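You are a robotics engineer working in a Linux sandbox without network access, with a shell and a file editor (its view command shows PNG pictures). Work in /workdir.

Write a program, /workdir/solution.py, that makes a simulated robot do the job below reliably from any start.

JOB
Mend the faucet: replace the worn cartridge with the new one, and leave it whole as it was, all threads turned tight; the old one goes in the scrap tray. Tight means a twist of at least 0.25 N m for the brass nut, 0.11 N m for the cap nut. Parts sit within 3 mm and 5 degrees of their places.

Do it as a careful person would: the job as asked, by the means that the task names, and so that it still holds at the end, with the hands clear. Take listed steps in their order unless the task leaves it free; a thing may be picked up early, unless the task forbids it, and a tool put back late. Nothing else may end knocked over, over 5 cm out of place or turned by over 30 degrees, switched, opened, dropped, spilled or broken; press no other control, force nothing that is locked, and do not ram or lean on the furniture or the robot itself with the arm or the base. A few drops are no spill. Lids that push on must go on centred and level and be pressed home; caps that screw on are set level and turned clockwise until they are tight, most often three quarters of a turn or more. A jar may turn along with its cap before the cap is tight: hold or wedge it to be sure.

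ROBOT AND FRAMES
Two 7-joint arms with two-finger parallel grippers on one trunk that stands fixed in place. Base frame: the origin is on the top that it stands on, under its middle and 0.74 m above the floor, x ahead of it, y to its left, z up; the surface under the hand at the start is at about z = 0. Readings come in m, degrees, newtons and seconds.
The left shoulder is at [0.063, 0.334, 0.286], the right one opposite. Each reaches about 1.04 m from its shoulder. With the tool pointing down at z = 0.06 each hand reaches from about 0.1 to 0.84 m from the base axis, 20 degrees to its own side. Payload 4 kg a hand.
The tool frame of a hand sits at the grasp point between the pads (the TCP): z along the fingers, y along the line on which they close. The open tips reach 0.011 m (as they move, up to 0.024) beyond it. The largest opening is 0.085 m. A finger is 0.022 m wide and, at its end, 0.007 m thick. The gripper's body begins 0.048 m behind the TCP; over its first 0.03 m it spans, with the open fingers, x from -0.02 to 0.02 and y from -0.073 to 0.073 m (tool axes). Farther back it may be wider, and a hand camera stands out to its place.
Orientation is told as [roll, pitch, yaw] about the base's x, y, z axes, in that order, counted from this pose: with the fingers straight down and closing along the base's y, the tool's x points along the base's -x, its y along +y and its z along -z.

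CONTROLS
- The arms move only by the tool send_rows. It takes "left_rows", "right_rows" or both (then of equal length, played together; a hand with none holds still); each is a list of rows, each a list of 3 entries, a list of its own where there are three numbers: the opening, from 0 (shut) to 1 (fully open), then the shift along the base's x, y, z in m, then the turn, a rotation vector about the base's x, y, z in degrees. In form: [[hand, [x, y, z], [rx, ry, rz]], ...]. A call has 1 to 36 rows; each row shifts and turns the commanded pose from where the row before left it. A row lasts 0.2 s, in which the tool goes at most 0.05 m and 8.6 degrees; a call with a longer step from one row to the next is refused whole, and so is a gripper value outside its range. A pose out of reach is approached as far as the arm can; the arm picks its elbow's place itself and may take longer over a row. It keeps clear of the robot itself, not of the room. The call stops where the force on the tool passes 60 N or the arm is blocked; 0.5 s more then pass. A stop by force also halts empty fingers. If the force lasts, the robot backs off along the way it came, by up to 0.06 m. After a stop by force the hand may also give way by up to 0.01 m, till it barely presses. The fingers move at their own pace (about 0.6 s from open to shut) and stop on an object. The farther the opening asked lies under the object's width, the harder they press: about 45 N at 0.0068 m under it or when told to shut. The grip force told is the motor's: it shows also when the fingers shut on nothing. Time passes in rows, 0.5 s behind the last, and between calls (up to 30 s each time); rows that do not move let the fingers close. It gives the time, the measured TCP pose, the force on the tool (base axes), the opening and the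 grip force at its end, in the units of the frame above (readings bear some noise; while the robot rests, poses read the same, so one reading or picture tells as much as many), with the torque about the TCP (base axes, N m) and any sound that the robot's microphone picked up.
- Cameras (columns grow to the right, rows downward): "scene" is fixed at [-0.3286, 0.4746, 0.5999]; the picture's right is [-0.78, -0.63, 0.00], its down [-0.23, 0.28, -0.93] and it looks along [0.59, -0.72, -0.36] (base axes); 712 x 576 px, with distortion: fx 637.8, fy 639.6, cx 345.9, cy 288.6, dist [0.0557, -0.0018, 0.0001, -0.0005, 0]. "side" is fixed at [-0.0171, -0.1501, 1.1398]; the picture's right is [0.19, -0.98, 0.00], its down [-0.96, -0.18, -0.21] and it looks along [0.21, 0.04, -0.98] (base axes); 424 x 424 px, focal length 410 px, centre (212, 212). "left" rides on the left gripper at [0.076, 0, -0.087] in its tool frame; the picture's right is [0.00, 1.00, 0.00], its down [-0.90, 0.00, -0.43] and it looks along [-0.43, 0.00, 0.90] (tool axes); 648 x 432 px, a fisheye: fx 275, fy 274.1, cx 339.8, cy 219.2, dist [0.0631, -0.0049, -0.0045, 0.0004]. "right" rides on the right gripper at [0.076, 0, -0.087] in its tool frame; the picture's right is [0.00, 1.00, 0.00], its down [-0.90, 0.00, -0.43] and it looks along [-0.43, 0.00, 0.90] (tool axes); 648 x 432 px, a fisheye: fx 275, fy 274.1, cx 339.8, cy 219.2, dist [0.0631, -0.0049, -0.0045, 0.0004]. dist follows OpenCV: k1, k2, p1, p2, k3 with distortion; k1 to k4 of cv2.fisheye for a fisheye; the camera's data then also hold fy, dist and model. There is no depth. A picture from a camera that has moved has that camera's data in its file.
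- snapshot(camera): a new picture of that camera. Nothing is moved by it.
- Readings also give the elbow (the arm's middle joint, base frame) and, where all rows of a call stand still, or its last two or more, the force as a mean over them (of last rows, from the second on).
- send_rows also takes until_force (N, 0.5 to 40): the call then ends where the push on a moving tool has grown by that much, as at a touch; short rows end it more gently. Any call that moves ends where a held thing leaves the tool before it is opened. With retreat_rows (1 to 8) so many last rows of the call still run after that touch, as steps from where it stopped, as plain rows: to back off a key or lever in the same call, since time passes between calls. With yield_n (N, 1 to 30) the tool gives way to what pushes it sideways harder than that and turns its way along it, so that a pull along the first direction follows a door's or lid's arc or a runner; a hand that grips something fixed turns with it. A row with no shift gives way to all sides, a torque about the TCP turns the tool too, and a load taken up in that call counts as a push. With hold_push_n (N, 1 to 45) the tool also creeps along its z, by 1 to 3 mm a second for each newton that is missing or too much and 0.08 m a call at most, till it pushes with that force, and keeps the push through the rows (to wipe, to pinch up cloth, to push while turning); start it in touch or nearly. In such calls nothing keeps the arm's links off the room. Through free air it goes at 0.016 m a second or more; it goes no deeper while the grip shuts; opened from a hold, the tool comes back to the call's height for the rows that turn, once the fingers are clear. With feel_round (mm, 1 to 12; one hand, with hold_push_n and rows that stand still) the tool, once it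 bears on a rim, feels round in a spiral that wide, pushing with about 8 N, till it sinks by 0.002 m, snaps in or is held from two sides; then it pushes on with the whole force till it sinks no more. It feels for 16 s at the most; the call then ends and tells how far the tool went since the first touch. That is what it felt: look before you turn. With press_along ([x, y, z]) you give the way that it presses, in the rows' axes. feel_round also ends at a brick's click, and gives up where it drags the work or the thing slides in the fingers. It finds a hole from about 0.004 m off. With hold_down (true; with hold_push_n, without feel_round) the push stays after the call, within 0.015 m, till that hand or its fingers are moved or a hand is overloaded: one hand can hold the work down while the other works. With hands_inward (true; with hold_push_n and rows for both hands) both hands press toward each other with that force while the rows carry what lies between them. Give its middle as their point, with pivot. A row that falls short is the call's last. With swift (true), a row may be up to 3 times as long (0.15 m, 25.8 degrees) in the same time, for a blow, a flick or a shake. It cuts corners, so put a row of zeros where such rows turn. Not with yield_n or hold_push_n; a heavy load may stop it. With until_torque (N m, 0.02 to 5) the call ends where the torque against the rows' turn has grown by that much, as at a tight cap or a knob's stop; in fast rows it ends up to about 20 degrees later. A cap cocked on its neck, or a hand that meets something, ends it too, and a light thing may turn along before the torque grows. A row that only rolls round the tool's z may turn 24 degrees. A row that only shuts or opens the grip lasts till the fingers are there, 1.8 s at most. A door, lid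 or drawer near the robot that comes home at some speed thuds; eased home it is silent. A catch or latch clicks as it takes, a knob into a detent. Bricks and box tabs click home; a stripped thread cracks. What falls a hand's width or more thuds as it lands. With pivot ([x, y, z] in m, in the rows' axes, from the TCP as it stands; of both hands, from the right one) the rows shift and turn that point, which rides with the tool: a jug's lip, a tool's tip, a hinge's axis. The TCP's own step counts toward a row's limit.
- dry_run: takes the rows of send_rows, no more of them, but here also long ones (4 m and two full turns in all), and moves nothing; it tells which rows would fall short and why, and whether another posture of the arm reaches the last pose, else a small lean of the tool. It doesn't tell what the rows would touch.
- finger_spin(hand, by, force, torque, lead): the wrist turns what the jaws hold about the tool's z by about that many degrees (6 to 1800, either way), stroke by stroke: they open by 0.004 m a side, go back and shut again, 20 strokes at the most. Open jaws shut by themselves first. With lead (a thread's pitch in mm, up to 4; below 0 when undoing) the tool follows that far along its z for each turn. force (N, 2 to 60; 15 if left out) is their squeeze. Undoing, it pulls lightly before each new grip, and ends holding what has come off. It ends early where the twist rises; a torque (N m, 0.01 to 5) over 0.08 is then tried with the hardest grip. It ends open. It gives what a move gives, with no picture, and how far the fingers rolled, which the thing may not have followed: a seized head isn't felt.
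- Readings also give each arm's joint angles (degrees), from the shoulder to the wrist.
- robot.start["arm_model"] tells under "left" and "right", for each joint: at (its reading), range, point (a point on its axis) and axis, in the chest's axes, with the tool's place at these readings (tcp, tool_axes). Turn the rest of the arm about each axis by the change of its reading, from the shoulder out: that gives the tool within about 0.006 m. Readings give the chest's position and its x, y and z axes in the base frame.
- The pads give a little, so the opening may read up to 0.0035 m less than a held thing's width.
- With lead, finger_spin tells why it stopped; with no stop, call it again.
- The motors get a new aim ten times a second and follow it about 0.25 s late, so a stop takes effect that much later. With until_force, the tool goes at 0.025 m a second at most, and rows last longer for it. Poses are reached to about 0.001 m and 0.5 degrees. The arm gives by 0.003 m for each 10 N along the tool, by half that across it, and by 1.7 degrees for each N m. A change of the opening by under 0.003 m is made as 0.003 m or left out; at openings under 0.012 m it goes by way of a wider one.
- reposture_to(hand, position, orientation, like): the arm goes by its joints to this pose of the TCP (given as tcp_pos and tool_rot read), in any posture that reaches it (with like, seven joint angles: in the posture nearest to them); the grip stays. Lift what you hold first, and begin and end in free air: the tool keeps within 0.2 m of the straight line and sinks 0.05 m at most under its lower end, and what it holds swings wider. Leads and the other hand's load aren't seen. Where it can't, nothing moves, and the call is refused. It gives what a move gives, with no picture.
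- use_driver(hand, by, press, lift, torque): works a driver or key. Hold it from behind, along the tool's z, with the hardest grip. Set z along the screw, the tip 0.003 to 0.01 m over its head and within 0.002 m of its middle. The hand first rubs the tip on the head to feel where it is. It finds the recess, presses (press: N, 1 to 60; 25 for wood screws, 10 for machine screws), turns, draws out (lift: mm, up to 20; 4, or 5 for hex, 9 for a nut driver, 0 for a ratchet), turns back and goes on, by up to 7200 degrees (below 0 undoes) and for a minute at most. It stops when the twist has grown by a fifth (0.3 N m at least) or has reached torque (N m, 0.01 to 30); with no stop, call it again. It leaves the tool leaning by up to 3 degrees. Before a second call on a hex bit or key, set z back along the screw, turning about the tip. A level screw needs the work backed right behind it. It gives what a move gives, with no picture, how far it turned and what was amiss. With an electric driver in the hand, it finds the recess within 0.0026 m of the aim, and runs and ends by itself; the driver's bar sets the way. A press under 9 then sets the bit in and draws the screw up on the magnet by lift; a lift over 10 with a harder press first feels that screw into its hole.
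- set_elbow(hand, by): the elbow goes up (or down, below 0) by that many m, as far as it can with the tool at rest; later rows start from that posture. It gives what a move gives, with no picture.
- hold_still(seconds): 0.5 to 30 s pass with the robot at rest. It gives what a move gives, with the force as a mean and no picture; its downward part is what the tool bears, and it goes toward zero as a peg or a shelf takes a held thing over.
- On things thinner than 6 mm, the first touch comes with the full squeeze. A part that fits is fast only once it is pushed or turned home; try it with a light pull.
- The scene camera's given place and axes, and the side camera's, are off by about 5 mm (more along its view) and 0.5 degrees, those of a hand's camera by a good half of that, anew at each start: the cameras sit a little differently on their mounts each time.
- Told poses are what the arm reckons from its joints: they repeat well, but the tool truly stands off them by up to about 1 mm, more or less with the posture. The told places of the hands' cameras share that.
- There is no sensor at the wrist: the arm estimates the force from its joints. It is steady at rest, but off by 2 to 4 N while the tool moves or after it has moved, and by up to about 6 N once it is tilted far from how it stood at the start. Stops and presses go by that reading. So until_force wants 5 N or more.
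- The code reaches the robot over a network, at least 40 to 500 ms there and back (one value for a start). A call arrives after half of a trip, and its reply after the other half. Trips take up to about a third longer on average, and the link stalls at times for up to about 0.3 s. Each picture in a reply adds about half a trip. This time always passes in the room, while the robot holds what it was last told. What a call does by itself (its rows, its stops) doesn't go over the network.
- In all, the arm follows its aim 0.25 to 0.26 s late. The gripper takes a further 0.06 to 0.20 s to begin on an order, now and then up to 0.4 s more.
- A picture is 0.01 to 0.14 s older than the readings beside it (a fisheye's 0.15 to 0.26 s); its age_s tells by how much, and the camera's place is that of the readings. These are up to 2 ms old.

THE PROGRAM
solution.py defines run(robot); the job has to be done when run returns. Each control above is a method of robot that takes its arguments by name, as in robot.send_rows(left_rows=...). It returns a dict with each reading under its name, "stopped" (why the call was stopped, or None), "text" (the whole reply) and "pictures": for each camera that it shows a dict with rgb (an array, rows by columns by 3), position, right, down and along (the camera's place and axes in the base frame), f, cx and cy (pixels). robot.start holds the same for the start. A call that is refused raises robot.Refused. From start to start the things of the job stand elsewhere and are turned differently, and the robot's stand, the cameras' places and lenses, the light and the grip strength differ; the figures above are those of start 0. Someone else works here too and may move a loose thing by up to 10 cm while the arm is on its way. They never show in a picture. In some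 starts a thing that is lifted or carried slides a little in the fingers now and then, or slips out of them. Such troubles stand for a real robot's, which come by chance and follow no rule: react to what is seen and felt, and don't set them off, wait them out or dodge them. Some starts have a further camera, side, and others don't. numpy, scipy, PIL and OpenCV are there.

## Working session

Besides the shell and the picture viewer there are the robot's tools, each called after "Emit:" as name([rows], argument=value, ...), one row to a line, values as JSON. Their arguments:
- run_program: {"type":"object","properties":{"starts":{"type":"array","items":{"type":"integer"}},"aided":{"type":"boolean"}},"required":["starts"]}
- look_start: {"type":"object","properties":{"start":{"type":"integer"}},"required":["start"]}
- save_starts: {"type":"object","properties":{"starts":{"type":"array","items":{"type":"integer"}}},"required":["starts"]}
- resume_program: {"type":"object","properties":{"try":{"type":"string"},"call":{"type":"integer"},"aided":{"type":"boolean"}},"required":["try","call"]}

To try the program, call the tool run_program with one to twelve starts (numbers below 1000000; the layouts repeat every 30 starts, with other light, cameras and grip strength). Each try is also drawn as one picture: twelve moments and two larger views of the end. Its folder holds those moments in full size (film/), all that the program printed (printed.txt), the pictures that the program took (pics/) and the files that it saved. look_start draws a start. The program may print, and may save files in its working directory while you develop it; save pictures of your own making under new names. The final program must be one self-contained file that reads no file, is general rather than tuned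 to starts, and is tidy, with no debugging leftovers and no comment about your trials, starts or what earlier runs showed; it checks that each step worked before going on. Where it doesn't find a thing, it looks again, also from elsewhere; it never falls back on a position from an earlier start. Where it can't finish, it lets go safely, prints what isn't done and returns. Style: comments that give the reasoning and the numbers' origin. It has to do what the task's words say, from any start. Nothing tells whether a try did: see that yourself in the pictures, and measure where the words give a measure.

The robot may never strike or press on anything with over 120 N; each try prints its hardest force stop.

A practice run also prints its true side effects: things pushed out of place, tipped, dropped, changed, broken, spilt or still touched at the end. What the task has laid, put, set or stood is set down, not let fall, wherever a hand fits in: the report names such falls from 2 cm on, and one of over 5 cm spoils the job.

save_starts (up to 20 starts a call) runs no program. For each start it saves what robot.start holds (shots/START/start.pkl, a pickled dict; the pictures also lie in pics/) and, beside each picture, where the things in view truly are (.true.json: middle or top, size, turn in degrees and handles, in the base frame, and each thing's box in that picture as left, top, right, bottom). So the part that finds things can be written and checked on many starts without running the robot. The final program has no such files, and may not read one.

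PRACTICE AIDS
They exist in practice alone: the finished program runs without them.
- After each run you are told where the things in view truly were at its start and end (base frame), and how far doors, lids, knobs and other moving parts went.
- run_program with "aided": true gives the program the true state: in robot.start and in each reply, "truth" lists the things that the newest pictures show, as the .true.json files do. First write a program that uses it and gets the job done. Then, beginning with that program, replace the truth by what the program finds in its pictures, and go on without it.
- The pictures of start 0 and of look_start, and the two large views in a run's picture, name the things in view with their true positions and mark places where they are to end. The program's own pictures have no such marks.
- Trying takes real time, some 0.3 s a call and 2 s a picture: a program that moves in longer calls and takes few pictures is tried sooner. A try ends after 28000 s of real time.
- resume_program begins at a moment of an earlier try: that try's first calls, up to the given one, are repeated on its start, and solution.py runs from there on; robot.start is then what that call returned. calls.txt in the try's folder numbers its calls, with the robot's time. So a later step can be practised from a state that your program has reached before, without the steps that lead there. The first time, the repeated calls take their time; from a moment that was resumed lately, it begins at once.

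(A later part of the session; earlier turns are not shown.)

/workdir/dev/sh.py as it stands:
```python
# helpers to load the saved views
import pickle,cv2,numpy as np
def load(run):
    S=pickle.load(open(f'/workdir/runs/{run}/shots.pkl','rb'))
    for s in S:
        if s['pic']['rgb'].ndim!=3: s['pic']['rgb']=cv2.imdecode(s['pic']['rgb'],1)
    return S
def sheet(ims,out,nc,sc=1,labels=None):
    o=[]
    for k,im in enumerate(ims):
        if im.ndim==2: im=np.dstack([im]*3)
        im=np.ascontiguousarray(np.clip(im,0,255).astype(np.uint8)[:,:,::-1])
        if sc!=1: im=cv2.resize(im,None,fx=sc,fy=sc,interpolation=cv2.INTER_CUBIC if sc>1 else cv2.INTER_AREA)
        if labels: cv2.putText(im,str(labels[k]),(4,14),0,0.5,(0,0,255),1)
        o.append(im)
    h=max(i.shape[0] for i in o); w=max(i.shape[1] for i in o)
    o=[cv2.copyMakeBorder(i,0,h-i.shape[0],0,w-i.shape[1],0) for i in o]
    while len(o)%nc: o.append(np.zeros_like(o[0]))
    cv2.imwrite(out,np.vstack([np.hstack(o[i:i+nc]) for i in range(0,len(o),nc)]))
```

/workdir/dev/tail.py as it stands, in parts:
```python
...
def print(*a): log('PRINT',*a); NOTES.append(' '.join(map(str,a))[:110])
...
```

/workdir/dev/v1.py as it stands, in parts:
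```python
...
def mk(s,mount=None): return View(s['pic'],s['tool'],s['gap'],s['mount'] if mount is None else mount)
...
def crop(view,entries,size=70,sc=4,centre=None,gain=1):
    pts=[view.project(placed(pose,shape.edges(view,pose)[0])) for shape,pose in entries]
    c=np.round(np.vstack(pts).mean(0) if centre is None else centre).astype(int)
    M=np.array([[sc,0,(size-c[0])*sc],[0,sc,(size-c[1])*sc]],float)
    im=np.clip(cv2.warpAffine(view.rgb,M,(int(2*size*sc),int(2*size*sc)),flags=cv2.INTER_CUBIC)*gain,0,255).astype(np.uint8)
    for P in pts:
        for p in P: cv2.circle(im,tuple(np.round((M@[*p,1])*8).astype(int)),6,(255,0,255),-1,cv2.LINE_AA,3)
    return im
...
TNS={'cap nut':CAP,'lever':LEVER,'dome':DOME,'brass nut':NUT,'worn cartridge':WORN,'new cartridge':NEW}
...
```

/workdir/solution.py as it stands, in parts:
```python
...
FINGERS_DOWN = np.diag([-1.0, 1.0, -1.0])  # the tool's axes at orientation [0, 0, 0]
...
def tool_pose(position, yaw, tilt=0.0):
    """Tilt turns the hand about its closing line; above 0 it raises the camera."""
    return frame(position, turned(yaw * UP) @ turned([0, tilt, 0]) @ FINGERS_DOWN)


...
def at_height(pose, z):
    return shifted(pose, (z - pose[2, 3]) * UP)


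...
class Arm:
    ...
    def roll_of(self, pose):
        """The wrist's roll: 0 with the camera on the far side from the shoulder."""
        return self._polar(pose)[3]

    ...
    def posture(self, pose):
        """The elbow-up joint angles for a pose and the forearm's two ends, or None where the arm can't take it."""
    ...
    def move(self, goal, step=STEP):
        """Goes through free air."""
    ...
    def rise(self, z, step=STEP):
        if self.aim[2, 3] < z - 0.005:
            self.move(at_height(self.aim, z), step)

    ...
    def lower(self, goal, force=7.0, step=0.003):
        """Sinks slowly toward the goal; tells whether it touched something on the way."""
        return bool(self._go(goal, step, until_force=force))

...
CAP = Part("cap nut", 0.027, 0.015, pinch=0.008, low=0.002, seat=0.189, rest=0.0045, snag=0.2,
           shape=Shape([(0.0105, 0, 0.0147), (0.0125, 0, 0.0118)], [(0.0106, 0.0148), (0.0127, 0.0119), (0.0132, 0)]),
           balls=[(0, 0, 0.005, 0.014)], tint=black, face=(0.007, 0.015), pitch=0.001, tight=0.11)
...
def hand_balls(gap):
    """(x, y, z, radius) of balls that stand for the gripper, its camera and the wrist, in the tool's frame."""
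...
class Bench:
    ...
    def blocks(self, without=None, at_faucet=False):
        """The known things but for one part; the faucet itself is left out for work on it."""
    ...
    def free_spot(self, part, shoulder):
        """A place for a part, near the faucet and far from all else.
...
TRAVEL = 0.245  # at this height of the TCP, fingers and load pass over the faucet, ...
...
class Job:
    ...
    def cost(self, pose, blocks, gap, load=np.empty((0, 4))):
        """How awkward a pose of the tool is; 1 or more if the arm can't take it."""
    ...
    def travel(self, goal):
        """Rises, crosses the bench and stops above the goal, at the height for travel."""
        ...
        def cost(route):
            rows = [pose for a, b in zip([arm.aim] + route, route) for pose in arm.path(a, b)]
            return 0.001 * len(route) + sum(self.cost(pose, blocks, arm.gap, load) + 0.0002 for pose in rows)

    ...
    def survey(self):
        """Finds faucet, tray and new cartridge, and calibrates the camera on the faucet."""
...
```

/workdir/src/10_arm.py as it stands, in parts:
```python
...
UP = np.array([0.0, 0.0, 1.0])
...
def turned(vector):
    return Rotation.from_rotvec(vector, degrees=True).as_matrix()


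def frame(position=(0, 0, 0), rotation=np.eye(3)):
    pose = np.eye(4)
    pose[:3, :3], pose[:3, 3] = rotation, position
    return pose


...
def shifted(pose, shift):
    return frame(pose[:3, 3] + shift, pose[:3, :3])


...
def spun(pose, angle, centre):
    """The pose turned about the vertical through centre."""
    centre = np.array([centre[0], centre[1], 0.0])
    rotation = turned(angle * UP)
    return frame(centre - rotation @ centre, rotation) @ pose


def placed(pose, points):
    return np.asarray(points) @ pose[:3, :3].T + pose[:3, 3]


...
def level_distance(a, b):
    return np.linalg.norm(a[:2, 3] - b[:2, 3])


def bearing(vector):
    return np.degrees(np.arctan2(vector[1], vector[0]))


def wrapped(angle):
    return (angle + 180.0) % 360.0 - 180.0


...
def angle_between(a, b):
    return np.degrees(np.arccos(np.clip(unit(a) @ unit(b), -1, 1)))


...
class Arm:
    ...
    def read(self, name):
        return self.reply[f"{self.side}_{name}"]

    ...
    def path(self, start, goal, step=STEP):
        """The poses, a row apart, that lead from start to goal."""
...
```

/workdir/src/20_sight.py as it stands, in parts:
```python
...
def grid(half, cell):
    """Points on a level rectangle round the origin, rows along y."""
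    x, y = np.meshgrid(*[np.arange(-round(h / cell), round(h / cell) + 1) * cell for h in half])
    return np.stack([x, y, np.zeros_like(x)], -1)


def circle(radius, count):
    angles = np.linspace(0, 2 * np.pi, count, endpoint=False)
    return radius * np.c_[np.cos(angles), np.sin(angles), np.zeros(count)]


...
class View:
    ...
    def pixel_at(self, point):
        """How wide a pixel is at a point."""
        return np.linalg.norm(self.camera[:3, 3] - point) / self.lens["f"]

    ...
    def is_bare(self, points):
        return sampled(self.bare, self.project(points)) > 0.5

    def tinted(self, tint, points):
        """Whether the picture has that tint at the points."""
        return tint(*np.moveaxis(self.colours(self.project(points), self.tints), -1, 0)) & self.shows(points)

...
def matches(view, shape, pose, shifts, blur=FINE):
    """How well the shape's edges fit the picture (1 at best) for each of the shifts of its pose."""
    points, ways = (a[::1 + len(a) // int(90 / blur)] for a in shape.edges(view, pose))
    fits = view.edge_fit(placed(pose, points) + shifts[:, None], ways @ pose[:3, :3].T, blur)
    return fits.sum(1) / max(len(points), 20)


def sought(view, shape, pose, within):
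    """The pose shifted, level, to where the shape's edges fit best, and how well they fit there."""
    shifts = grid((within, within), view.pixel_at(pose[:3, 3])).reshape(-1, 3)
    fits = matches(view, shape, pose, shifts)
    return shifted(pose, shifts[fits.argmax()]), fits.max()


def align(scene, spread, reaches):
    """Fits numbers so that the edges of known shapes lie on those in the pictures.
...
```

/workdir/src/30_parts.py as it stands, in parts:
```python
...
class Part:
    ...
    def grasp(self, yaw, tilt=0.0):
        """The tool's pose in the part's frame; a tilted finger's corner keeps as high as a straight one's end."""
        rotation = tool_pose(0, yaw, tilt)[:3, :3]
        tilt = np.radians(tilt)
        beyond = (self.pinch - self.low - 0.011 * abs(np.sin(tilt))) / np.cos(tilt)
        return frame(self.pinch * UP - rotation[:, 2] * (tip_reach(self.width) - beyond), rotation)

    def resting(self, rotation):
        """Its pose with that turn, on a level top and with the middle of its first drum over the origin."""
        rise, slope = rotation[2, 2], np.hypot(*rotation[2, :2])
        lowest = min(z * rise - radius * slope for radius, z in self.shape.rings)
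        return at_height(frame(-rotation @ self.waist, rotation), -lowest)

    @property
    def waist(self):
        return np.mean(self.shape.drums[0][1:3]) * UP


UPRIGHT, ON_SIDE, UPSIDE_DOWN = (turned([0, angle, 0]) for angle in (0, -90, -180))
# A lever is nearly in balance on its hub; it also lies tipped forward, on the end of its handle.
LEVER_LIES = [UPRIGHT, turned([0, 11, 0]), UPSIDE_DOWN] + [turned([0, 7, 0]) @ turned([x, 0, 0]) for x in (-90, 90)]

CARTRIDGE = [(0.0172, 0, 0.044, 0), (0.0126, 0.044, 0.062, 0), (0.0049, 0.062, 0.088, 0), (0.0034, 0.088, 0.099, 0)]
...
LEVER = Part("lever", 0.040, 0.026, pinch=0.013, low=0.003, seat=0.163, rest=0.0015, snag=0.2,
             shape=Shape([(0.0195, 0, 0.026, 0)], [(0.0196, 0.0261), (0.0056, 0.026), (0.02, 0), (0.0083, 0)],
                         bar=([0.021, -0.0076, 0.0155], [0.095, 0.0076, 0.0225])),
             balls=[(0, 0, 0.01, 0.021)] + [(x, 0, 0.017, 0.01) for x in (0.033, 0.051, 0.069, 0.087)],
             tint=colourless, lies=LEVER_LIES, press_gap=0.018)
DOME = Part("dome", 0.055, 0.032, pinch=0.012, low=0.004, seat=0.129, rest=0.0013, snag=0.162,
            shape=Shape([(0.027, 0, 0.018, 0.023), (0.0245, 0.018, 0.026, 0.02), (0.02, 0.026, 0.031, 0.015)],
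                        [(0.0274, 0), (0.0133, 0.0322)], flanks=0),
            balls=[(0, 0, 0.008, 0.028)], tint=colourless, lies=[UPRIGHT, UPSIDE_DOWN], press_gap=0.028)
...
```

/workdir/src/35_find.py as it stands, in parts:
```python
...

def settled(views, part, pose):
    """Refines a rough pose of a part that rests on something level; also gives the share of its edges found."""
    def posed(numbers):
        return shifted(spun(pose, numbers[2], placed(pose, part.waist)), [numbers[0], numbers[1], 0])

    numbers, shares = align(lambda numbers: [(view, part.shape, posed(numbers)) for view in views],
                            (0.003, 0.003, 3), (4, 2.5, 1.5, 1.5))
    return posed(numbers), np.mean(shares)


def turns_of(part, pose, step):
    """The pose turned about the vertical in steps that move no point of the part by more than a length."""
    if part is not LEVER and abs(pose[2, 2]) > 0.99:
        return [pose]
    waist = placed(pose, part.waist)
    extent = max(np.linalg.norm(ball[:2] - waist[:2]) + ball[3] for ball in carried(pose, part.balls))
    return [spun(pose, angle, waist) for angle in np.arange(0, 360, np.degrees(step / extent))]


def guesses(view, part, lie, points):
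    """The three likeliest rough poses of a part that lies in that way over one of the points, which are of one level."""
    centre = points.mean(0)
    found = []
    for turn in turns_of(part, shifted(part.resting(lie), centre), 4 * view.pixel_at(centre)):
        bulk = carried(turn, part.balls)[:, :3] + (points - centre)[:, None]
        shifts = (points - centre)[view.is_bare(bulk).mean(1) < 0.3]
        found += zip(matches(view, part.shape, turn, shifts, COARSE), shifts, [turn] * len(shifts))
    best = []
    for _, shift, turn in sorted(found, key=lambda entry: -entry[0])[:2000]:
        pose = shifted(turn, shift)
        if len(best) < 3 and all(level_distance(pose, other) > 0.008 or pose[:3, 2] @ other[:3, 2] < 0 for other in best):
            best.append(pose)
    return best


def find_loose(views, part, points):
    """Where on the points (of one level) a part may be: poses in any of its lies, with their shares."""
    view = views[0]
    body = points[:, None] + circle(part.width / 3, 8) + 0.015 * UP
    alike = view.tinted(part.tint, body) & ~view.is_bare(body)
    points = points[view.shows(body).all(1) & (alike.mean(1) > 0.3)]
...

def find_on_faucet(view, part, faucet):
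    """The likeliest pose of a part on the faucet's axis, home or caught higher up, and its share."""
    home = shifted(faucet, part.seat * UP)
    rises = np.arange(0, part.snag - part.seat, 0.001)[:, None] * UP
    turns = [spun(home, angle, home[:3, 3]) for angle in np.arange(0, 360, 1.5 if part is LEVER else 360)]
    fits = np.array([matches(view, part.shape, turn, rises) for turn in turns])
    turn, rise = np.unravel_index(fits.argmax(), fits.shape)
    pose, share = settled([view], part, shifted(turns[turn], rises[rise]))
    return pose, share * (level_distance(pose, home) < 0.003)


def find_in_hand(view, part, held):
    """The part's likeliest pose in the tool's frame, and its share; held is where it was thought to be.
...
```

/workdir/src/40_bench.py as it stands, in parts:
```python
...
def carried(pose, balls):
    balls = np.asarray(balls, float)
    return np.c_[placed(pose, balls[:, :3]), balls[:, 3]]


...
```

```bash
cd /workdir; python - <<'E'
s=open('src/35_find.py').read()
a=s.index('def settled('); b=s.index('def find_on_faucet(')
new='''def settled(views, part, pose):
    """Refines a rough pose of a part that rests on something level; also scores it, with 1 at best.

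    The score is the mean of how many of its edges are found and of how well they run along the picture's.
    """
    def posed(numbers):
        return shifted(spun(pose, numbers[2], placed(pose, part.waist)), [numbers[0], numbers[1], 0])

    numbers, shares = align(lambda numbers: [(view, part.shape, posed(numbers)) for view in views],
                            (0.003, 0.003, 3), (4, 2.5, 1.5, 1.5))
    fits = [matches(view, part.shape, posed(numbers), np.zeros((1, 3)))[0] for view in views]
    return posed(numbers), np.mean(shares + fits)


def turns_of(part, pose, step):
    """The pose turned about the vertical, in steps that move no point of the part by more than a length."""
    if part is not LEVER and abs(pose[2, 2]) > 0.99:
        return [pose]
    waist = placed(pose, part.waist)
    extent = max(np.linalg.norm(ball[:2] - waist[:2]) + ball[3] for ball in carried(pose, part.balls))
    return [spun(pose, angle, waist) for angle in np.arange(0, 360, np.degrees(step / extent))]


def guesses(view, part, lie, points):
    """The three likeliest rough poses of a part that lies in that way, with its waist over one of the points."""
    # Within a patch of 0.1 m on one level, the camera sees much the same edges of it.
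    patches = np.floor((points - points.min(0)) / [0.1, 0.1, 0.001]) @ [1, 1e2, 1e4]
    found, best = [], []
    for patch in (points[patches == number] for number in np.unique(patches)):
        centre = patch.mean(0)
        for turn in turns_of(part, shifted(part.resting(lie), centre), 4 * view.pixel_at(centre)):
            bulk = carried(turn, part.balls)[:, :3] + (patch - centre)[:, None]
            shifts = (patch - centre)[view.is_bare(bulk).mean(1) < 0.3]
            if len(shifts):
                fits = matches(view, part.shape, turn, shifts, COARSE)
                found += [(fits[k], shifted(turn, shifts[k])) for k in np.argsort(-fits)[:20]]
    for _, pose in sorted(found, key=lambda entry: -entry[0]):
        if len(best) < 3 and all(level_distance(pose, other) > 0.008 for other in best):
            best.append(pose)
    return best


def find_loose(views, part, lies, points):
    """The likeliest pose of a part that rests on one of the points in one of the lies, and its score."""
    view = views[0]
    body = points[:, None] + circle(0.8 * part.radius, 8) + 0.015 * UP
    points = points[(view.tinted(part.tint, body) & ~view.is_bare(body)).mean(1) > 0.2]
    if not len(points):
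        return None, 0.0
    found = [settled(views, part, sought(view, part.shape, pose, 3 * view.pixel_at(pose[:3, 3]))[0])
             for lie in lies for pose in guesses(view, part, lie, points)]
    return max(found, key=lambda entry: entry[1], default=(None, 0.0))


'''
open('src/35_find.py','w').write(s[:a]+new+s[b:])
s=open('src/30_parts.py').read()
s=s.replace('''    def resting(self, rotation):
        """Its pose with that turn, on a level top and with the middle of its first drum over the origin."""''','''    def lies_like(self, pose):
        """Its lies with the same side up as at that pose."""
        return [lie for lie in self.lies if abs(lie[2, 2] - pose[2, 2]) < 0.5]

    def resting(self, rotation):
        """Its pose with that turn, on a level top and with its waist over the origin."""''')
s=s.replace('''    @property
    def waist(self):
        return np.mean(self.shape.drums[0][1:3]) * UP
''','''    @property
    def radius(self):
        return self.shape.drums[0][0]

    @property
    def waist(self):
        """The middle of its widest drum."""
        return np.mean(self.shape.drums[0][1:3]) * UP
''')
open('src/30_parts.py','w').write(s)
E
grep -n "SHOT\|find_" runs/014_start63/log.txt | sed -n 12,50p | cut -c1-210; cat dev/ih.py
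```

```text
27: find_tray [402.0, -296.0, 0.0] yaw 90.0 tilt 0.0 [[0.402, -0.3, 0.016], -86.0] (1.3s)
28: find_blue [170.0, -364.0, 0.0] yaw 0.0 tilt 0.0 TRUE [0.166, -0.375] yaw 156.0 tilt 0 z [0.0, 0.1] (0.4s)
56:  SHOT 9
57:  find_in_hand cap nut d [-0.2, 0.0, -2.1] [-0.0, -0.2, 0.0] share 0.64 [260.7, 150.2, 221.3] yaw 29.8 tilt 0.2 TRUE [0.261, 0.15] yaw -10.0 tilt 1 z [0.221, 0.236] (0.1s)
63:  SHOT 10
64:  find_standing cap nut [260.7, 150.1, 0.0] yaw 0.0 tilt 0.0 share 0.67 TRUE [0.261, 0.15] yaw -10.0 tilt 0 z [0.0, 0.015] (0.1s)
65:  find_standing cap nut None share 0.00  (0.0s)
78:  SHOT 11
79:  find_in_hand lever d [-0.2, 0.0, 0.7] [-0.0, -0.4, 0.4] share 0.76 [369.7, -450.1, 218.6] yaw 14.7 tilt 0.2 TRUE [0.406, -0.44] yaw -164.0 tilt 0 z [0.22, 0.246] (0.1s)
85:  SHOT 12
86:  find_standing lever [371.0, -450.2, 0.0] yaw 16.5 tilt 0.0 share 0.69 TRUE [0.406, -0.44] yaw -164.0 tilt 0 z [0.0, 0.026] (0.4s)
87:  find_standing lever None share 0.00  (0.0s)
100:  SHOT 13
101:  find_in_hand dome d [0.7, 0.0, -1.0] [0.0, -0.7, -0.0] share 0.83 [320.4, -540.8, 220.8] yaw -15.2 tilt 0.9 TRUE [0.32, -0.541] yaw 165.0 tilt 0 z [0.221, 0.253] (0.1s)
107:  SHOT 14
108:  find_standing dome [319.6, -540.0, 0.0] yaw -0.0 tilt 0.0 share 0.81 TRUE [0.319, -0.54] yaw 165.0 tilt 0 z [0.0, 0.032] (0.1s)
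109:  find_standing dome None share 0.00  (0.0s)
140:  SHOT 15
141:  find_in_hand brass nut d [-0.4, 0.0, -1.5] [-0.0, -0.8, 0.0] share 0.78 [320.8, 79.9, 223.0] yaw 15.0 tilt 1.0 TRUE [0.321, 0.08] yaw -26.0 tilt 0 z [0.223, 0.242] (0.1s)
147:  SHOT 16
148:  find_standing brass nut [320.3, 80.2, 0.0] yaw 0.0 tilt 0.0 share 0.80 TRUE [0.321, 0.08] yaw -26.0 tilt 0 z [0.0, 0.018] (0.1s)
149:  find_standing brass nut None share 0.00  (0.0s)
164:  SHOT 17
165:  find_in_hand worn cartridge d [0.5, 0.0, 1.2] [0.0, 0.1, 0.0] share 0.65 [402.2, -296.5, 171.6] yaw -44.8 tilt 0.0 TRUE [0.402, -0.296] yaw -135.0 tilt 0 z [0.173, 0.273] (0.2s)
166: SHOT 18
167: find_tray [402.0, -300.0, 0.0] yaw 90.0 tilt 0.0 [[0.402, -0.3, 0.016], -86.0] (0.2s)
173:  SHOT 19
174:  find_standing worn cartridge [403.6, -296.2, 0.0] yaw -0.0 tilt 0.0 share 0.64 TRUE [0.402, -0.296] yaw -135.0 tilt 0 z [0.004, 0.104] (0.1s)
175:  find_standing worn cartridge None share 0.00  (0.0s)
177: SHOT 20
178: find_tray [402.0, -300.0, 0.0] yaw 96.0 tilt 0.0 [[0.402, -0.3, 0.016], -86.0] (0.2s)
183:  SHOT 21
184:  find_standing new cartridge [165.8, -374.8, 0.0] yaw 0.0 tilt 0.0 share 0.86 TRUE [0.166, -0.375] yaw 156.0 tilt 0 z [0.0, 0.1] (0.2s)
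185:  find_standing new cartridge None share 0.00  (0.0s)
189:  SHOT 22
190:  find_standing new cartridge [165.5, -374.9, 0.0] yaw 0.0 tilt 0.0 share 0.83 TRUE [0.166, -0.375] yaw 156.0 tilt 0 z [0.0, 0.1] (0.1s)
191:  find_standing new cartridge None share 0.00  (0.0s)
200:   SHOT 23
201:   find_in_hand new cartridge d [0.2, 0.0, -0.3] [0.0, -1.0, 0.0] share 0.77 [225.7, -150.1, 171.5] yaw -90.5 tilt 0.7 TRUE [0.225, -0.15] yaw -129.0 tilt 0 z [0.171, 0.271] (0.1s)
import sys,re,glob,numpy as np
def num(s): return [float(x) for x in re.findall(r'-?\d+\.?\d*',s)]
R={}
for d in sorted(sum([glob.glob(f'/workdir/runs/{r}_start*') for r in sys.argv[1:]],[])):
    for l in open(d+'/log.txt'):
        s=l.strip()
        if s.startswith('find_in_hand') and 'TRUE' in s:
            n=num(s); name=s.split(' d ')[0][13:]
            # d(3) turn(3) share pos(3) yaw tilt | tx ty yaw tilt z0 z1
            R.setdefault(name,[]).append((d.split('start')[1],n[0],n[2],n[4],n[6],n[7]-n[12]*1e3,n[8]-n[13]*1e3,n[9]-n[16]*1e3,n[11],n[15]))
for k,v in R.items():
    a=np.array([x[1:] for x in v]); print(k,len(v),'zerr mean %.1f sd %.1f'%(a[:,6].mean(),a[:,6].std()),'| true drop sd %.1f'%((a[:,1]+a[:,6]).std()),'xy sd',a[:,4:6].std(0).round(1))
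    for x in v:
        if abs(x[2])>2.5 or abs(x[7])>2.5 or x[9]>3 or x[8]>4: print('   ',x[0],'slide %.1f drop %.1f swing %.1f share %.2f err %.1f %.1f %.1f tilt %.1f true %.0f'%x[1:])
```

```bash
cd /workdir; cat > dev/t_reg.py <<'E'
exec(open('/workdir/dev/v1.py').read())
from multiprocessing import Pool
def num(s): return [float(x) for x in re.findall(r'-?\d+\.?\d*',s)]
def pts(v,c,within,z=0): return grid((within,within),3*v.pixel_at(c)).reshape(-1,3)+[c[0],c[1],z]
def one(d):
    S=load(d); out=[]; L=[l.strip() for l in open(f'/workdir/runs/{d}/log.txt')]; k=None; fa=None
    rng=np.random.default_rng(0)
    for i,s in enumerate(L):
        if s.startswith('SHOT'): k=int(s.split()[1])
        if s.startswith('calibrate') and 'None' not in s: n=num(s); fa=frame(np.array(n[:3])/1e3,turned(n[3]*UP))
        m=re.match(r'(find_standing|find_in_hand|find_on_faucet) (.*?) (\[|d )',s)
        if not m or 'TRUE' not in s or m[1][5:] not in sys.argv[1:]: continue
        part=TNS[m[2]]; n=num(s); v=mk(S[k]); t0=time.time()
        if m[1]=='find_standing':
            c=np.array(n[:3])/1e3; old=n[5]; tc=np.array(n[6:8])
            if old<0.4 or np.linalg.norm(c[:2]-tc)>0.05 or c[2]>0.01: continue
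            P=pts(v,c+[*rng.uniform(-0.006,0.006,2),0],0.02,0.004*(n[10]>0.003))
            p,sc=find_loose([v],part,part.lies_like(np.eye(4)),P); dt=time.time()-t0
            q,sq=find_loose([v],part,[l for l in part.lies if l[2,2]<0.5],P)
            err=99 if p is None else np.linalg.norm(placed(p,[0.0375*(part is LEVER),0,part.height/2])[:2]-tc)*1e3
            dold=99 if p is None else np.linalg.norm(p[:2,3]-c[:2])*1e3
            out.append(('stand '+('far ' if v.tool[2,3]>0.2 else 'near'),part.name,d,k,old,sc,sq,err,dold,dt))
        if m[1]=='find_in_hand':
            pos=np.array(n[7:10])/1e3; yaw=n[10]
            res=np.linalg.inv(v.tool)@frame(pos,turned(yaw*UP))
            tilt=round(angle_between(v.tool[:3,2],-UP)/8)*8
            cands=[np.linalg.inv(part.grasp(y,t)) for y in ((0,180) if part is LEVER else (0,)) for t in (tilt,-tilt)]
            held=min(cands,key=lambda h:angle_between(h[:3,2],res[:3,2])+(part is LEVER)*angle_between(h[:3,0],res[:3,0]))
            p,sc=find_in_hand(v,part,held); w=v.tool@p
            out.append(('hand',part.name,d,k,n[6],sc,0,(w[2,3]-n[16])*1e3,np.linalg.norm(w[:3,3]-pos)*1e3,time.time()-t0))
        if m[1]=='find_on_faucet':
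            p,sc=find_on_faucet(v,part,fa)
            out.append(('faucet',part.name,d,k,n[5],sc,0,wrapped(bearing(p[:,0])-n[8]-180),wrapped(bearing(p[:,0])-n[3]),time.time()-t0))
    return out
if __name__=='__main__':
    runs=sorted(os.path.basename(d) for d in glob.glob('/workdir/runs/01[24]_start*')) if (os:=__import__('os')) else 0
    R=sum(Pool(2).map(one,runs),[]); pickle.dump(R,open('/workdir/tmp/reg.pkl','wb'))
    for key in sorted({r[:2] for r in R}):
        A=[r for r in R if r[:2]==key]; a=np.array([r[4:] for r in A])
        print('%-10s %-14s n%3d old %.2f-%.2f new %.2f/%.2f/%.2f other max %.2f margin min %.2f med %.2f | err mean %.1f sd %.1f max %.1f dold max %.1f t %.1f'%(*key,len(A),a[:,0].min(),np.median(a[:,0]),a[:,1].min(),np.median(a[:,1]),a[:,1].max(),a[:,2].max(),(a[:,1]-a[:,2]).min(),np.median(a[:,1]-a[:,2]),a[:,3].mean(),a[:,3].std(),abs(a[:,3]).max(),abs(a[:,4]).max(),a[:,5].mean()))
        for r in A:
            if abs(r[8])>2 or r[5]<0.42: print('       ',r[2],r[3],np.round(r[4:],2))
E
time python dev/t_reg.py standing in_hand on_faucet
```

```text
faucet     brass nut      n  1 old 0.77-0.77 new 0.59/0.59/0.59 other max 0.00 margin min 0.59 med 0.59 | err mean -65.2 sd 0.0 max 65.2 dold max 0.0 t 0.0
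faucet     lever          n 50 old 0.42-0.68 new 0.62/0.71/0.78 other max 0.00 margin min 0.62 med 0.71 | err mean -0.0 sd 0.7 max 1.8 dold max 2.3 t 0.6
        012_start43 34 [0.52 0.67 0.   0.2  2.3  0.59]
hand       brass nut      n 48 old 0.61-0.72 new 0.53/0.64/0.70 other max 0.00 margin min 0.53 med 0.64 | err mean -0.2 sd 0.5 max 1.9 dold max 1.1 t 0.1
hand       cap nut        n 48 old 0.61-0.75 new 0.63/0.74/0.82 other max 0.00 margin min 0.63 med 0.74 | err mean -0.2 sd 0.7 max 2.6 dold max 0.4 t 0.1
hand       dome           n 48 old 0.50-0.73 new 0.45/0.77/0.92 other max 0.00 margin min 0.45 med 0.77 | err mean 0.8 sd 0.9 max 3.2 dold max 4.9 t 0.0
        012_start38 13 [ 0.68  0.7   0.   -3.24  4.23  0.06]
        014_start63 29 [ 0.73  0.75  0.   -0.31  4.7   0.04]
        014_start71 30 [0.54 0.57 0.   0.55 4.23 0.05]
        014_start75 29 [0.72 0.78 0.   1.48 4.92 0.05]
hand       lever          n 48 old 0.46-0.67 new 0.45/0.68/0.77 other max 0.00 margin min 0.45 med 0.68 | err mean 0.0 sd 1.2 max 4.8 dold max 0.4 t 0.1
hand       new cartridge  n 24 old 0.62-0.74 new 0.63/0.76/0.85 other max 0.00 margin min 0.63 med 0.76 | err mean -0.2 sd 0.6 max 1.3 dold max 0.4 t 0.1
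hand       worn cartridge n 25 old 0.50-0.67 new 0.53/0.70/0.81 other max 0.00 margin min 0.53 med 0.70 | err mean -0.7 sd 0.8 max 2.4 dold max 1.8 t 0.1
stand far  brass nut      n 30 old 0.57-0.71 new 0.72/0.83/0.91 other max 0.74 margin min 0.01 med 0.11 | err mean 1.3 sd 0.7 max 2.5 dold max 1.5 t 0.1
stand far  cap nut        n 27 old 0.52-0.65 new 0.62/0.73/0.78 other max 0.60 margin min 0.09 med 0.16 | err mean 1.1 sd 0.5 max 2.8 dold max 0.5 t 0.1
stand far  dome           n 24 old 0.49-0.72 new 0.66/0.82/0.93 other max 0.64 margin min 0.09 med 0.25 | err mean 1.1 sd 0.7 max 2.7 dold max 1.7 t 0.1
stand far  lever          n 27 old 0.53-0.70 new 0.57/0.71/0.86 other max 0.72 margin min -0.01 med 0.11 | err mean 1.5 sd 0.9 max 3.9 dold max 4.7 t 0.4
        012_start38 30 [0.82 0.73 0.63 3.9  4.41 0.42]
        014_start71 34 [0.6  0.66 0.68 1.93 4.62 0.38]
        014_start76 30 [0.53 0.57 0.52 2.06 4.71 0.48]
stand far  new cartridge  n 24 old 0.54-0.71 new 0.66/0.76/0.84 other max 0.36 margin min 0.44 med 0.49 | err mean 1.1 sd 0.7 max 2.8 dold max 3.5 t 0.1
        014_start70 21 [0.63 0.7  0.24 2.12 3.5  0.13]
stand near brass nut      n 47 old 0.63-0.74 new 0.65/0.75/0.83 other max 0.48 margin min 0.22 med 0.33 | err mean 0.8 sd 0.5 max 2.5 dold max 0.2 t 0.1
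stand near cap nut        n 49 old 0.60-0.73 new 0.63/0.73/0.79 other max 0.48 margin min 0.16 med 0.30 | err mean 0.8 sd 0.5 max 3.0 dold max 0.1 t 0.1
stand near dome           n 48 old 0.50-0.86 new 0.67/0.86/0.94 other max 0.37 margin min 0.36 med 0.54 | err mean 0.9 sd 0.5 max 2.4 dold max 0.9 t 0.1
stand near lever          n 49 old 0.51-0.68 new 0.64/0.75/0.82 other max 0.65 margin min 0.05 med 0.16 | err mean 1.1 sd 0.6 max 2.9 dold max 1.2 t 1.2
stand near new cartridge  n 24 old 0.60-0.74 new 0.71/0.79/0.85 other max 0.35 margin min 0.46 med 0.51 | err mean 0.9 sd 0.5 max 2.6 dold max 0.2 t 0.1
stand near worn cartridge n 24 old 0.40-0.57 new 0.60/0.70/0.80 other max 0.34 margin min 0.35 med 0.44 | err mean 0.8 sd 0.6 max 2.3 dold max 2.4 t 0.1
        012_start48 19 [0.46 0.67 0.29 1.   2.38 0.12]
real	2m30.692s
user	4m53.713s
sys	0m1.258s
```

```bash
cd /workdir; cat > dev/t_dome.py <<'E'
exec(open('/workdir/dev/v1.py').read())
def num(s): return [float(x) for x in re.findall(r'-?\d+\.?\d*',s)]
ims=[];lab=[];E=[]
for d in sorted(glob.glob('/workdir/runs/01[24]_start*')):
    d=d.split('/')[-1]; S=None
    for s in (l.strip() for l in open(f'/workdir/runs/{d}/log.txt')):
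        if s.startswith('SHOT'): k=int(s.split()[1])
        if s.startswith('find_in_hand dome') and 'TRUE' in s:
            S=S or pickle.load(open(f'/workdir/runs/{d}/shots.pkl','rb')); sh=S[k]; sh['pic']['rgb']=cv2.imdecode(sh['pic']['rgb'],1)
            n=num(s); v=mk(sh); part=DOME; tilt=round(angle_between(v.tool[:3,2],-UP)/8)*8
            held=min([np.linalg.inv(part.grasp(0,t)) for t in (tilt,-tilt)],key=lambda h:angle_between((v.tool@h)[:3,2],UP))
            p,sc=find_in_hand(v,part,held); w=v.tool@p
            tc=np.array(n[12:14]); e=np.linalg.norm(placed(w,0.016*UP)[:2]-tc)*1e3; eo=np.linalg.norm(np.array(n[7:9])/1e3-tc)*1e3
            E.append((e,eo,angle_between(w[:3,2],UP)-n[15],n[11]-n[15],(w[2,3]-n[16])*1e3,n[9]-n[16]*1e3))
            if e>2.5 or abs(E[-1][2])>3 or sc<0.5:
                print(d,k,'new err %.1f old %.1f tilt err new %.1f old %.1f zerr %.1f %.1f'%E[-1],'true tilt',n[15],'sc %.2f'%sc)
                ims.append(crop(v,[(part.shape,w)],size=100,sc=1.9)); lab.append(d)
E=np.array(E); print(np.sqrt((E**2).mean(0)),abs(E).max(0))
if ims: sheet(ims,'/workdir/tmp/a.png',4,1,lab)
E
python dev/t_dome.py
```

```text
012_start43 13 new err 0.9 old 0.8 tilt err new 4.2 old 4.1 zerr -0.6 -0.9 true tilt 1.0 sc 0.45
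014_start77 29 new err 1.6 old 0.9 tilt err new 4.3 old 0.4 zerr 1.6 0.9 true tilt 0.0 sc 0.64
[0.87 0.83 1.31 1.18 1.17 1.46] [1.79 1.91 4.32 4.1  3.24 4.9 ]
```

View /workdir/tmp/a.png

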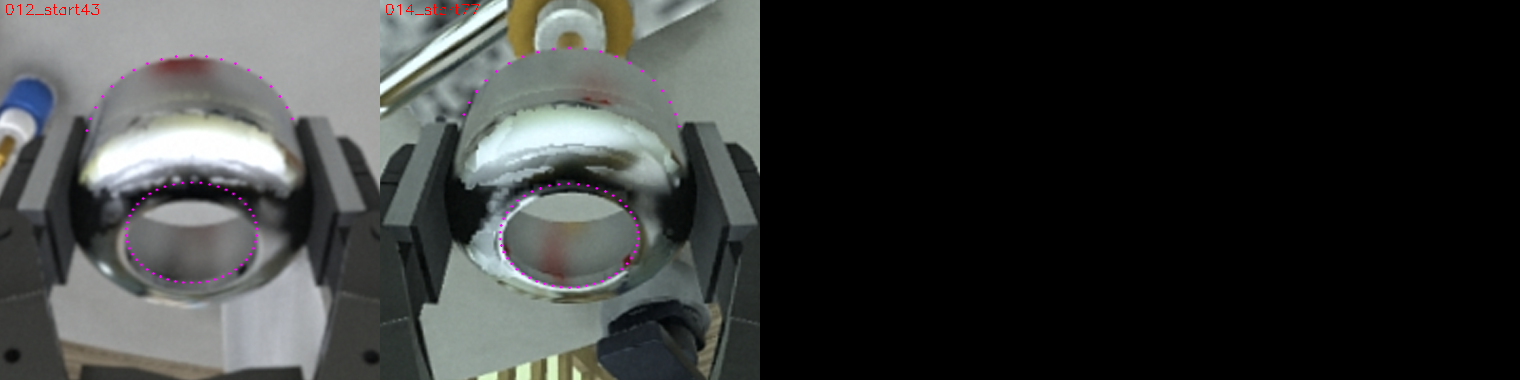

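```bash
cd /workdir; cat > dev/e10.py <<'E'

def run(robot):
    job=Job(robot); job.survey(); arm=job.arm
    spot=job.bench.free_spot(CAP,arm.shoulder); blocks=job.bench.blocks()
    print('limits',arm.limits.tolist())
    for gap,tilt,side in [(0.055,-50,0),(0.055,-60,0),(0.055,-70,0),(0.055,65,0),(0.055,75,0),(0.055,85,0),(0.055,95,0),(0.026,0,45),(0.046,0,45),(0.046,0,60),(0.027,45,0)]:
        best=(9,None,None)
        for yaw in range(0,360,15):
            up=tool_pose(spot[:3,3]+TRAVEL*UP,yaw)
            p=frame(up[:3,3],turned(yaw*UP)@turned([side,tilt,0])@FINGERS_DOWN)
            if abs(arm.roll_of(p))>150: continue
            h=carried(p,hand_balls(gap)); z=TRAVEL-(h[:,2]-h[:,3]).min()
            c=job.cost(at_height(p,z),blocks,gap)+sum(job.cost(q,blocks,gap) for q in arm.path(up,p))
            if c<best[0]: best=(c,up,p,z)
        if best[0]>0.2: print(tilt,side,'no way',best[0]); continue
        c,up,p,z=best
        arm.gap=gap; job.travel(up); arm.move(p); arm.move(at_height(p,z+0.02),step=0.03)
        touched=arm.lower(at_height(p,z-0.03),force=7,step=0.003)
        print('gap',gap,'tilt',tilt,side,'cost %.3f model %.4f touch %.4f'%(c,z,arm.pose[2,3]),touched,arm.read('wrist_force'),arm.read('torque'),np.round(arm.read('joint angles')).tolist(),np.round(arm.posture(at_height(p,z))[0]).tolist())
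        arm.rise(TRAVEL,step=0.03); arm.move(up)
E
cat bak/src_014/*.py dev/e10.py > solution.py
```

```text
(no output)
```

Emit:
run_program(starts=[7], aided=true)

```text
start 7: the program ran to its end; ended at 156 s after 67 calls; force stops 0; side effects: none; picture: runs/017_start7/film.png
truly, at the start (base frame, m): new cartridge middle [0.217, -0.103, 0.05], turned 168.0 degrees; trim dome middle [0.325, -0.1, 0.145], turned -90.0 degrees; faucet lever middle [0.325, -0.062, 0.176], turned -90.0 degrees; cap nut middle [0.325, -0.1, 0.197], turned -90.0 degrees; scrap top [0.319, -0.324, 0.004], turned -156.0 degrees; leaflet middle [0.62, 0.212, 0.133], turned -90.0 degrees; scrap tray middle [0.319, -0.324, 0.016], turned -156.0 degrees
truly, at the end (base frame, m): new cartridge middle [0.217, -0.103, 0.05], turned 168.0 degrees; trim dome middle [0.325, -0.1, 0.145], turned -90.0 degrees; faucet lever middle [0.325, -0.062, 0.176], turned -90.0 degrees; cap nut middle [0.325, -0.1, 0.197], turned -90.0 degrees; scrap top [0.319, -0.324, 0.004], turned -156.0 degrees; scrap tray middle [0.319, -0.324, 0.016], turned -156.0 degrees; supply hose carton middle [0.7, -0.37, 0.038], turned -85.0 degrees; leaflet middle [0.62, 0.212, 0.133], turned -90.0 degrees
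limits [[-175.0, 175.0], [-126.0, 126.0], [-175.0, 175.0], [2.0, 145.0], [-175.0, 175.0], [-117.0, 117.0], [-175.0, 175.0]]
gap 0.055 tilt -50 0 cost 0.000 model 0.0240 touch 0.0213 True [0.3, -1.6, 1.1] [-0.18, 0.0, 0.05] [-19.0, 57.0, -13.0, 109.0, -60.0, 45.0, -24.0] [-10.0, 55.0, 0.0, 110.0, -68.0, 54.0, -18.0]
gap 0.055 tilt -60 0 cost 0.000 model 0.0469 touch 0.0323 True [-0.8, -0.5, 0.7] [-0.2, 0.12, -0.04] [-34.0, 63.0, -26.0, 120.0, -81.0, 37.0, -3.0] [-16.0, 57.0, 0.0, 121.0, -88.0, 60.0, -3.0]
gap 0.055 tilt -70 0 cost 0.000 model 0.0691 touch 0.0533 True [-0.1, -0.3, -0.3] [0.03, 0.02, 0.16] [-27.0, 65.0, -14.0, 105.0, -61.0, 62.0, -16.0] [-17.0, 62.0, 0.0, 105.0, -69.0, 74.0, -12.0]
gap 0.055 tilt 65 0 cost 0.070 model 0.0156 touch 0.0187 True [0.8, 3.4, -0.2] [-0.18, 0.23, -0.09] [52.0, 76.0, 12.0, 65.0, 30.0, 91.0, -148.0] [46.0, 76.0, 0.0, 65.0, 39.0, 95.0, -154.0]
75 0 no way 1.0
85 0 no way 1.0
95 0 no way 1.228253398275442
gap 0.026 tilt 0 45 cost 0.005 model 0.0320 touch 0.0302 True [0.3, 0.4, -0.4] [-0.08, -0.06, -0.21] [41.0, 57.0, -8.0, 91.0, 47.0, 70.0, -64.0] [46.0, 57.0, 0.0, 91.0, 42.0, 66.0, -60.0]
gap 0.046 tilt 0 45 cost 0.005 model 0.0375 touch 0.0355 True [0.5, 1.5, -0.3] [-0.35, -0.04, -0.07] [41.0, 57.0, -7.0, 91.0, 47.0, 70.0, -63.0] [46.0, 56.0, 0.0, 91.0, 42.0, 66.0, -59.0]
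gap 0.046 tilt 0 60 cost 0.017 model 0.0389 touch 0.0361 True [0.4, 3.0, 1.2] [-0.02, 0.25, -0.2] [48.0, 66.0, -4.0, 83.0, 49.0, 82.0, -66.0] [50.0, 65.0, 0.0, 83.0, 46.0, 80.0, -64.0]
gap 0.027 tilt 45 0 cost 0.000 model 0.0213 touch 0.0249 True [0.8, 2.0, 1.0] [0.09, 0.03, -0.01] [51.0, 58.0, 9.0, 91.0, 35.0, 62.0, -144.0] [46.0, 58.0, 0.0, 91.0, 42.0, 65.0, -151.0]
```

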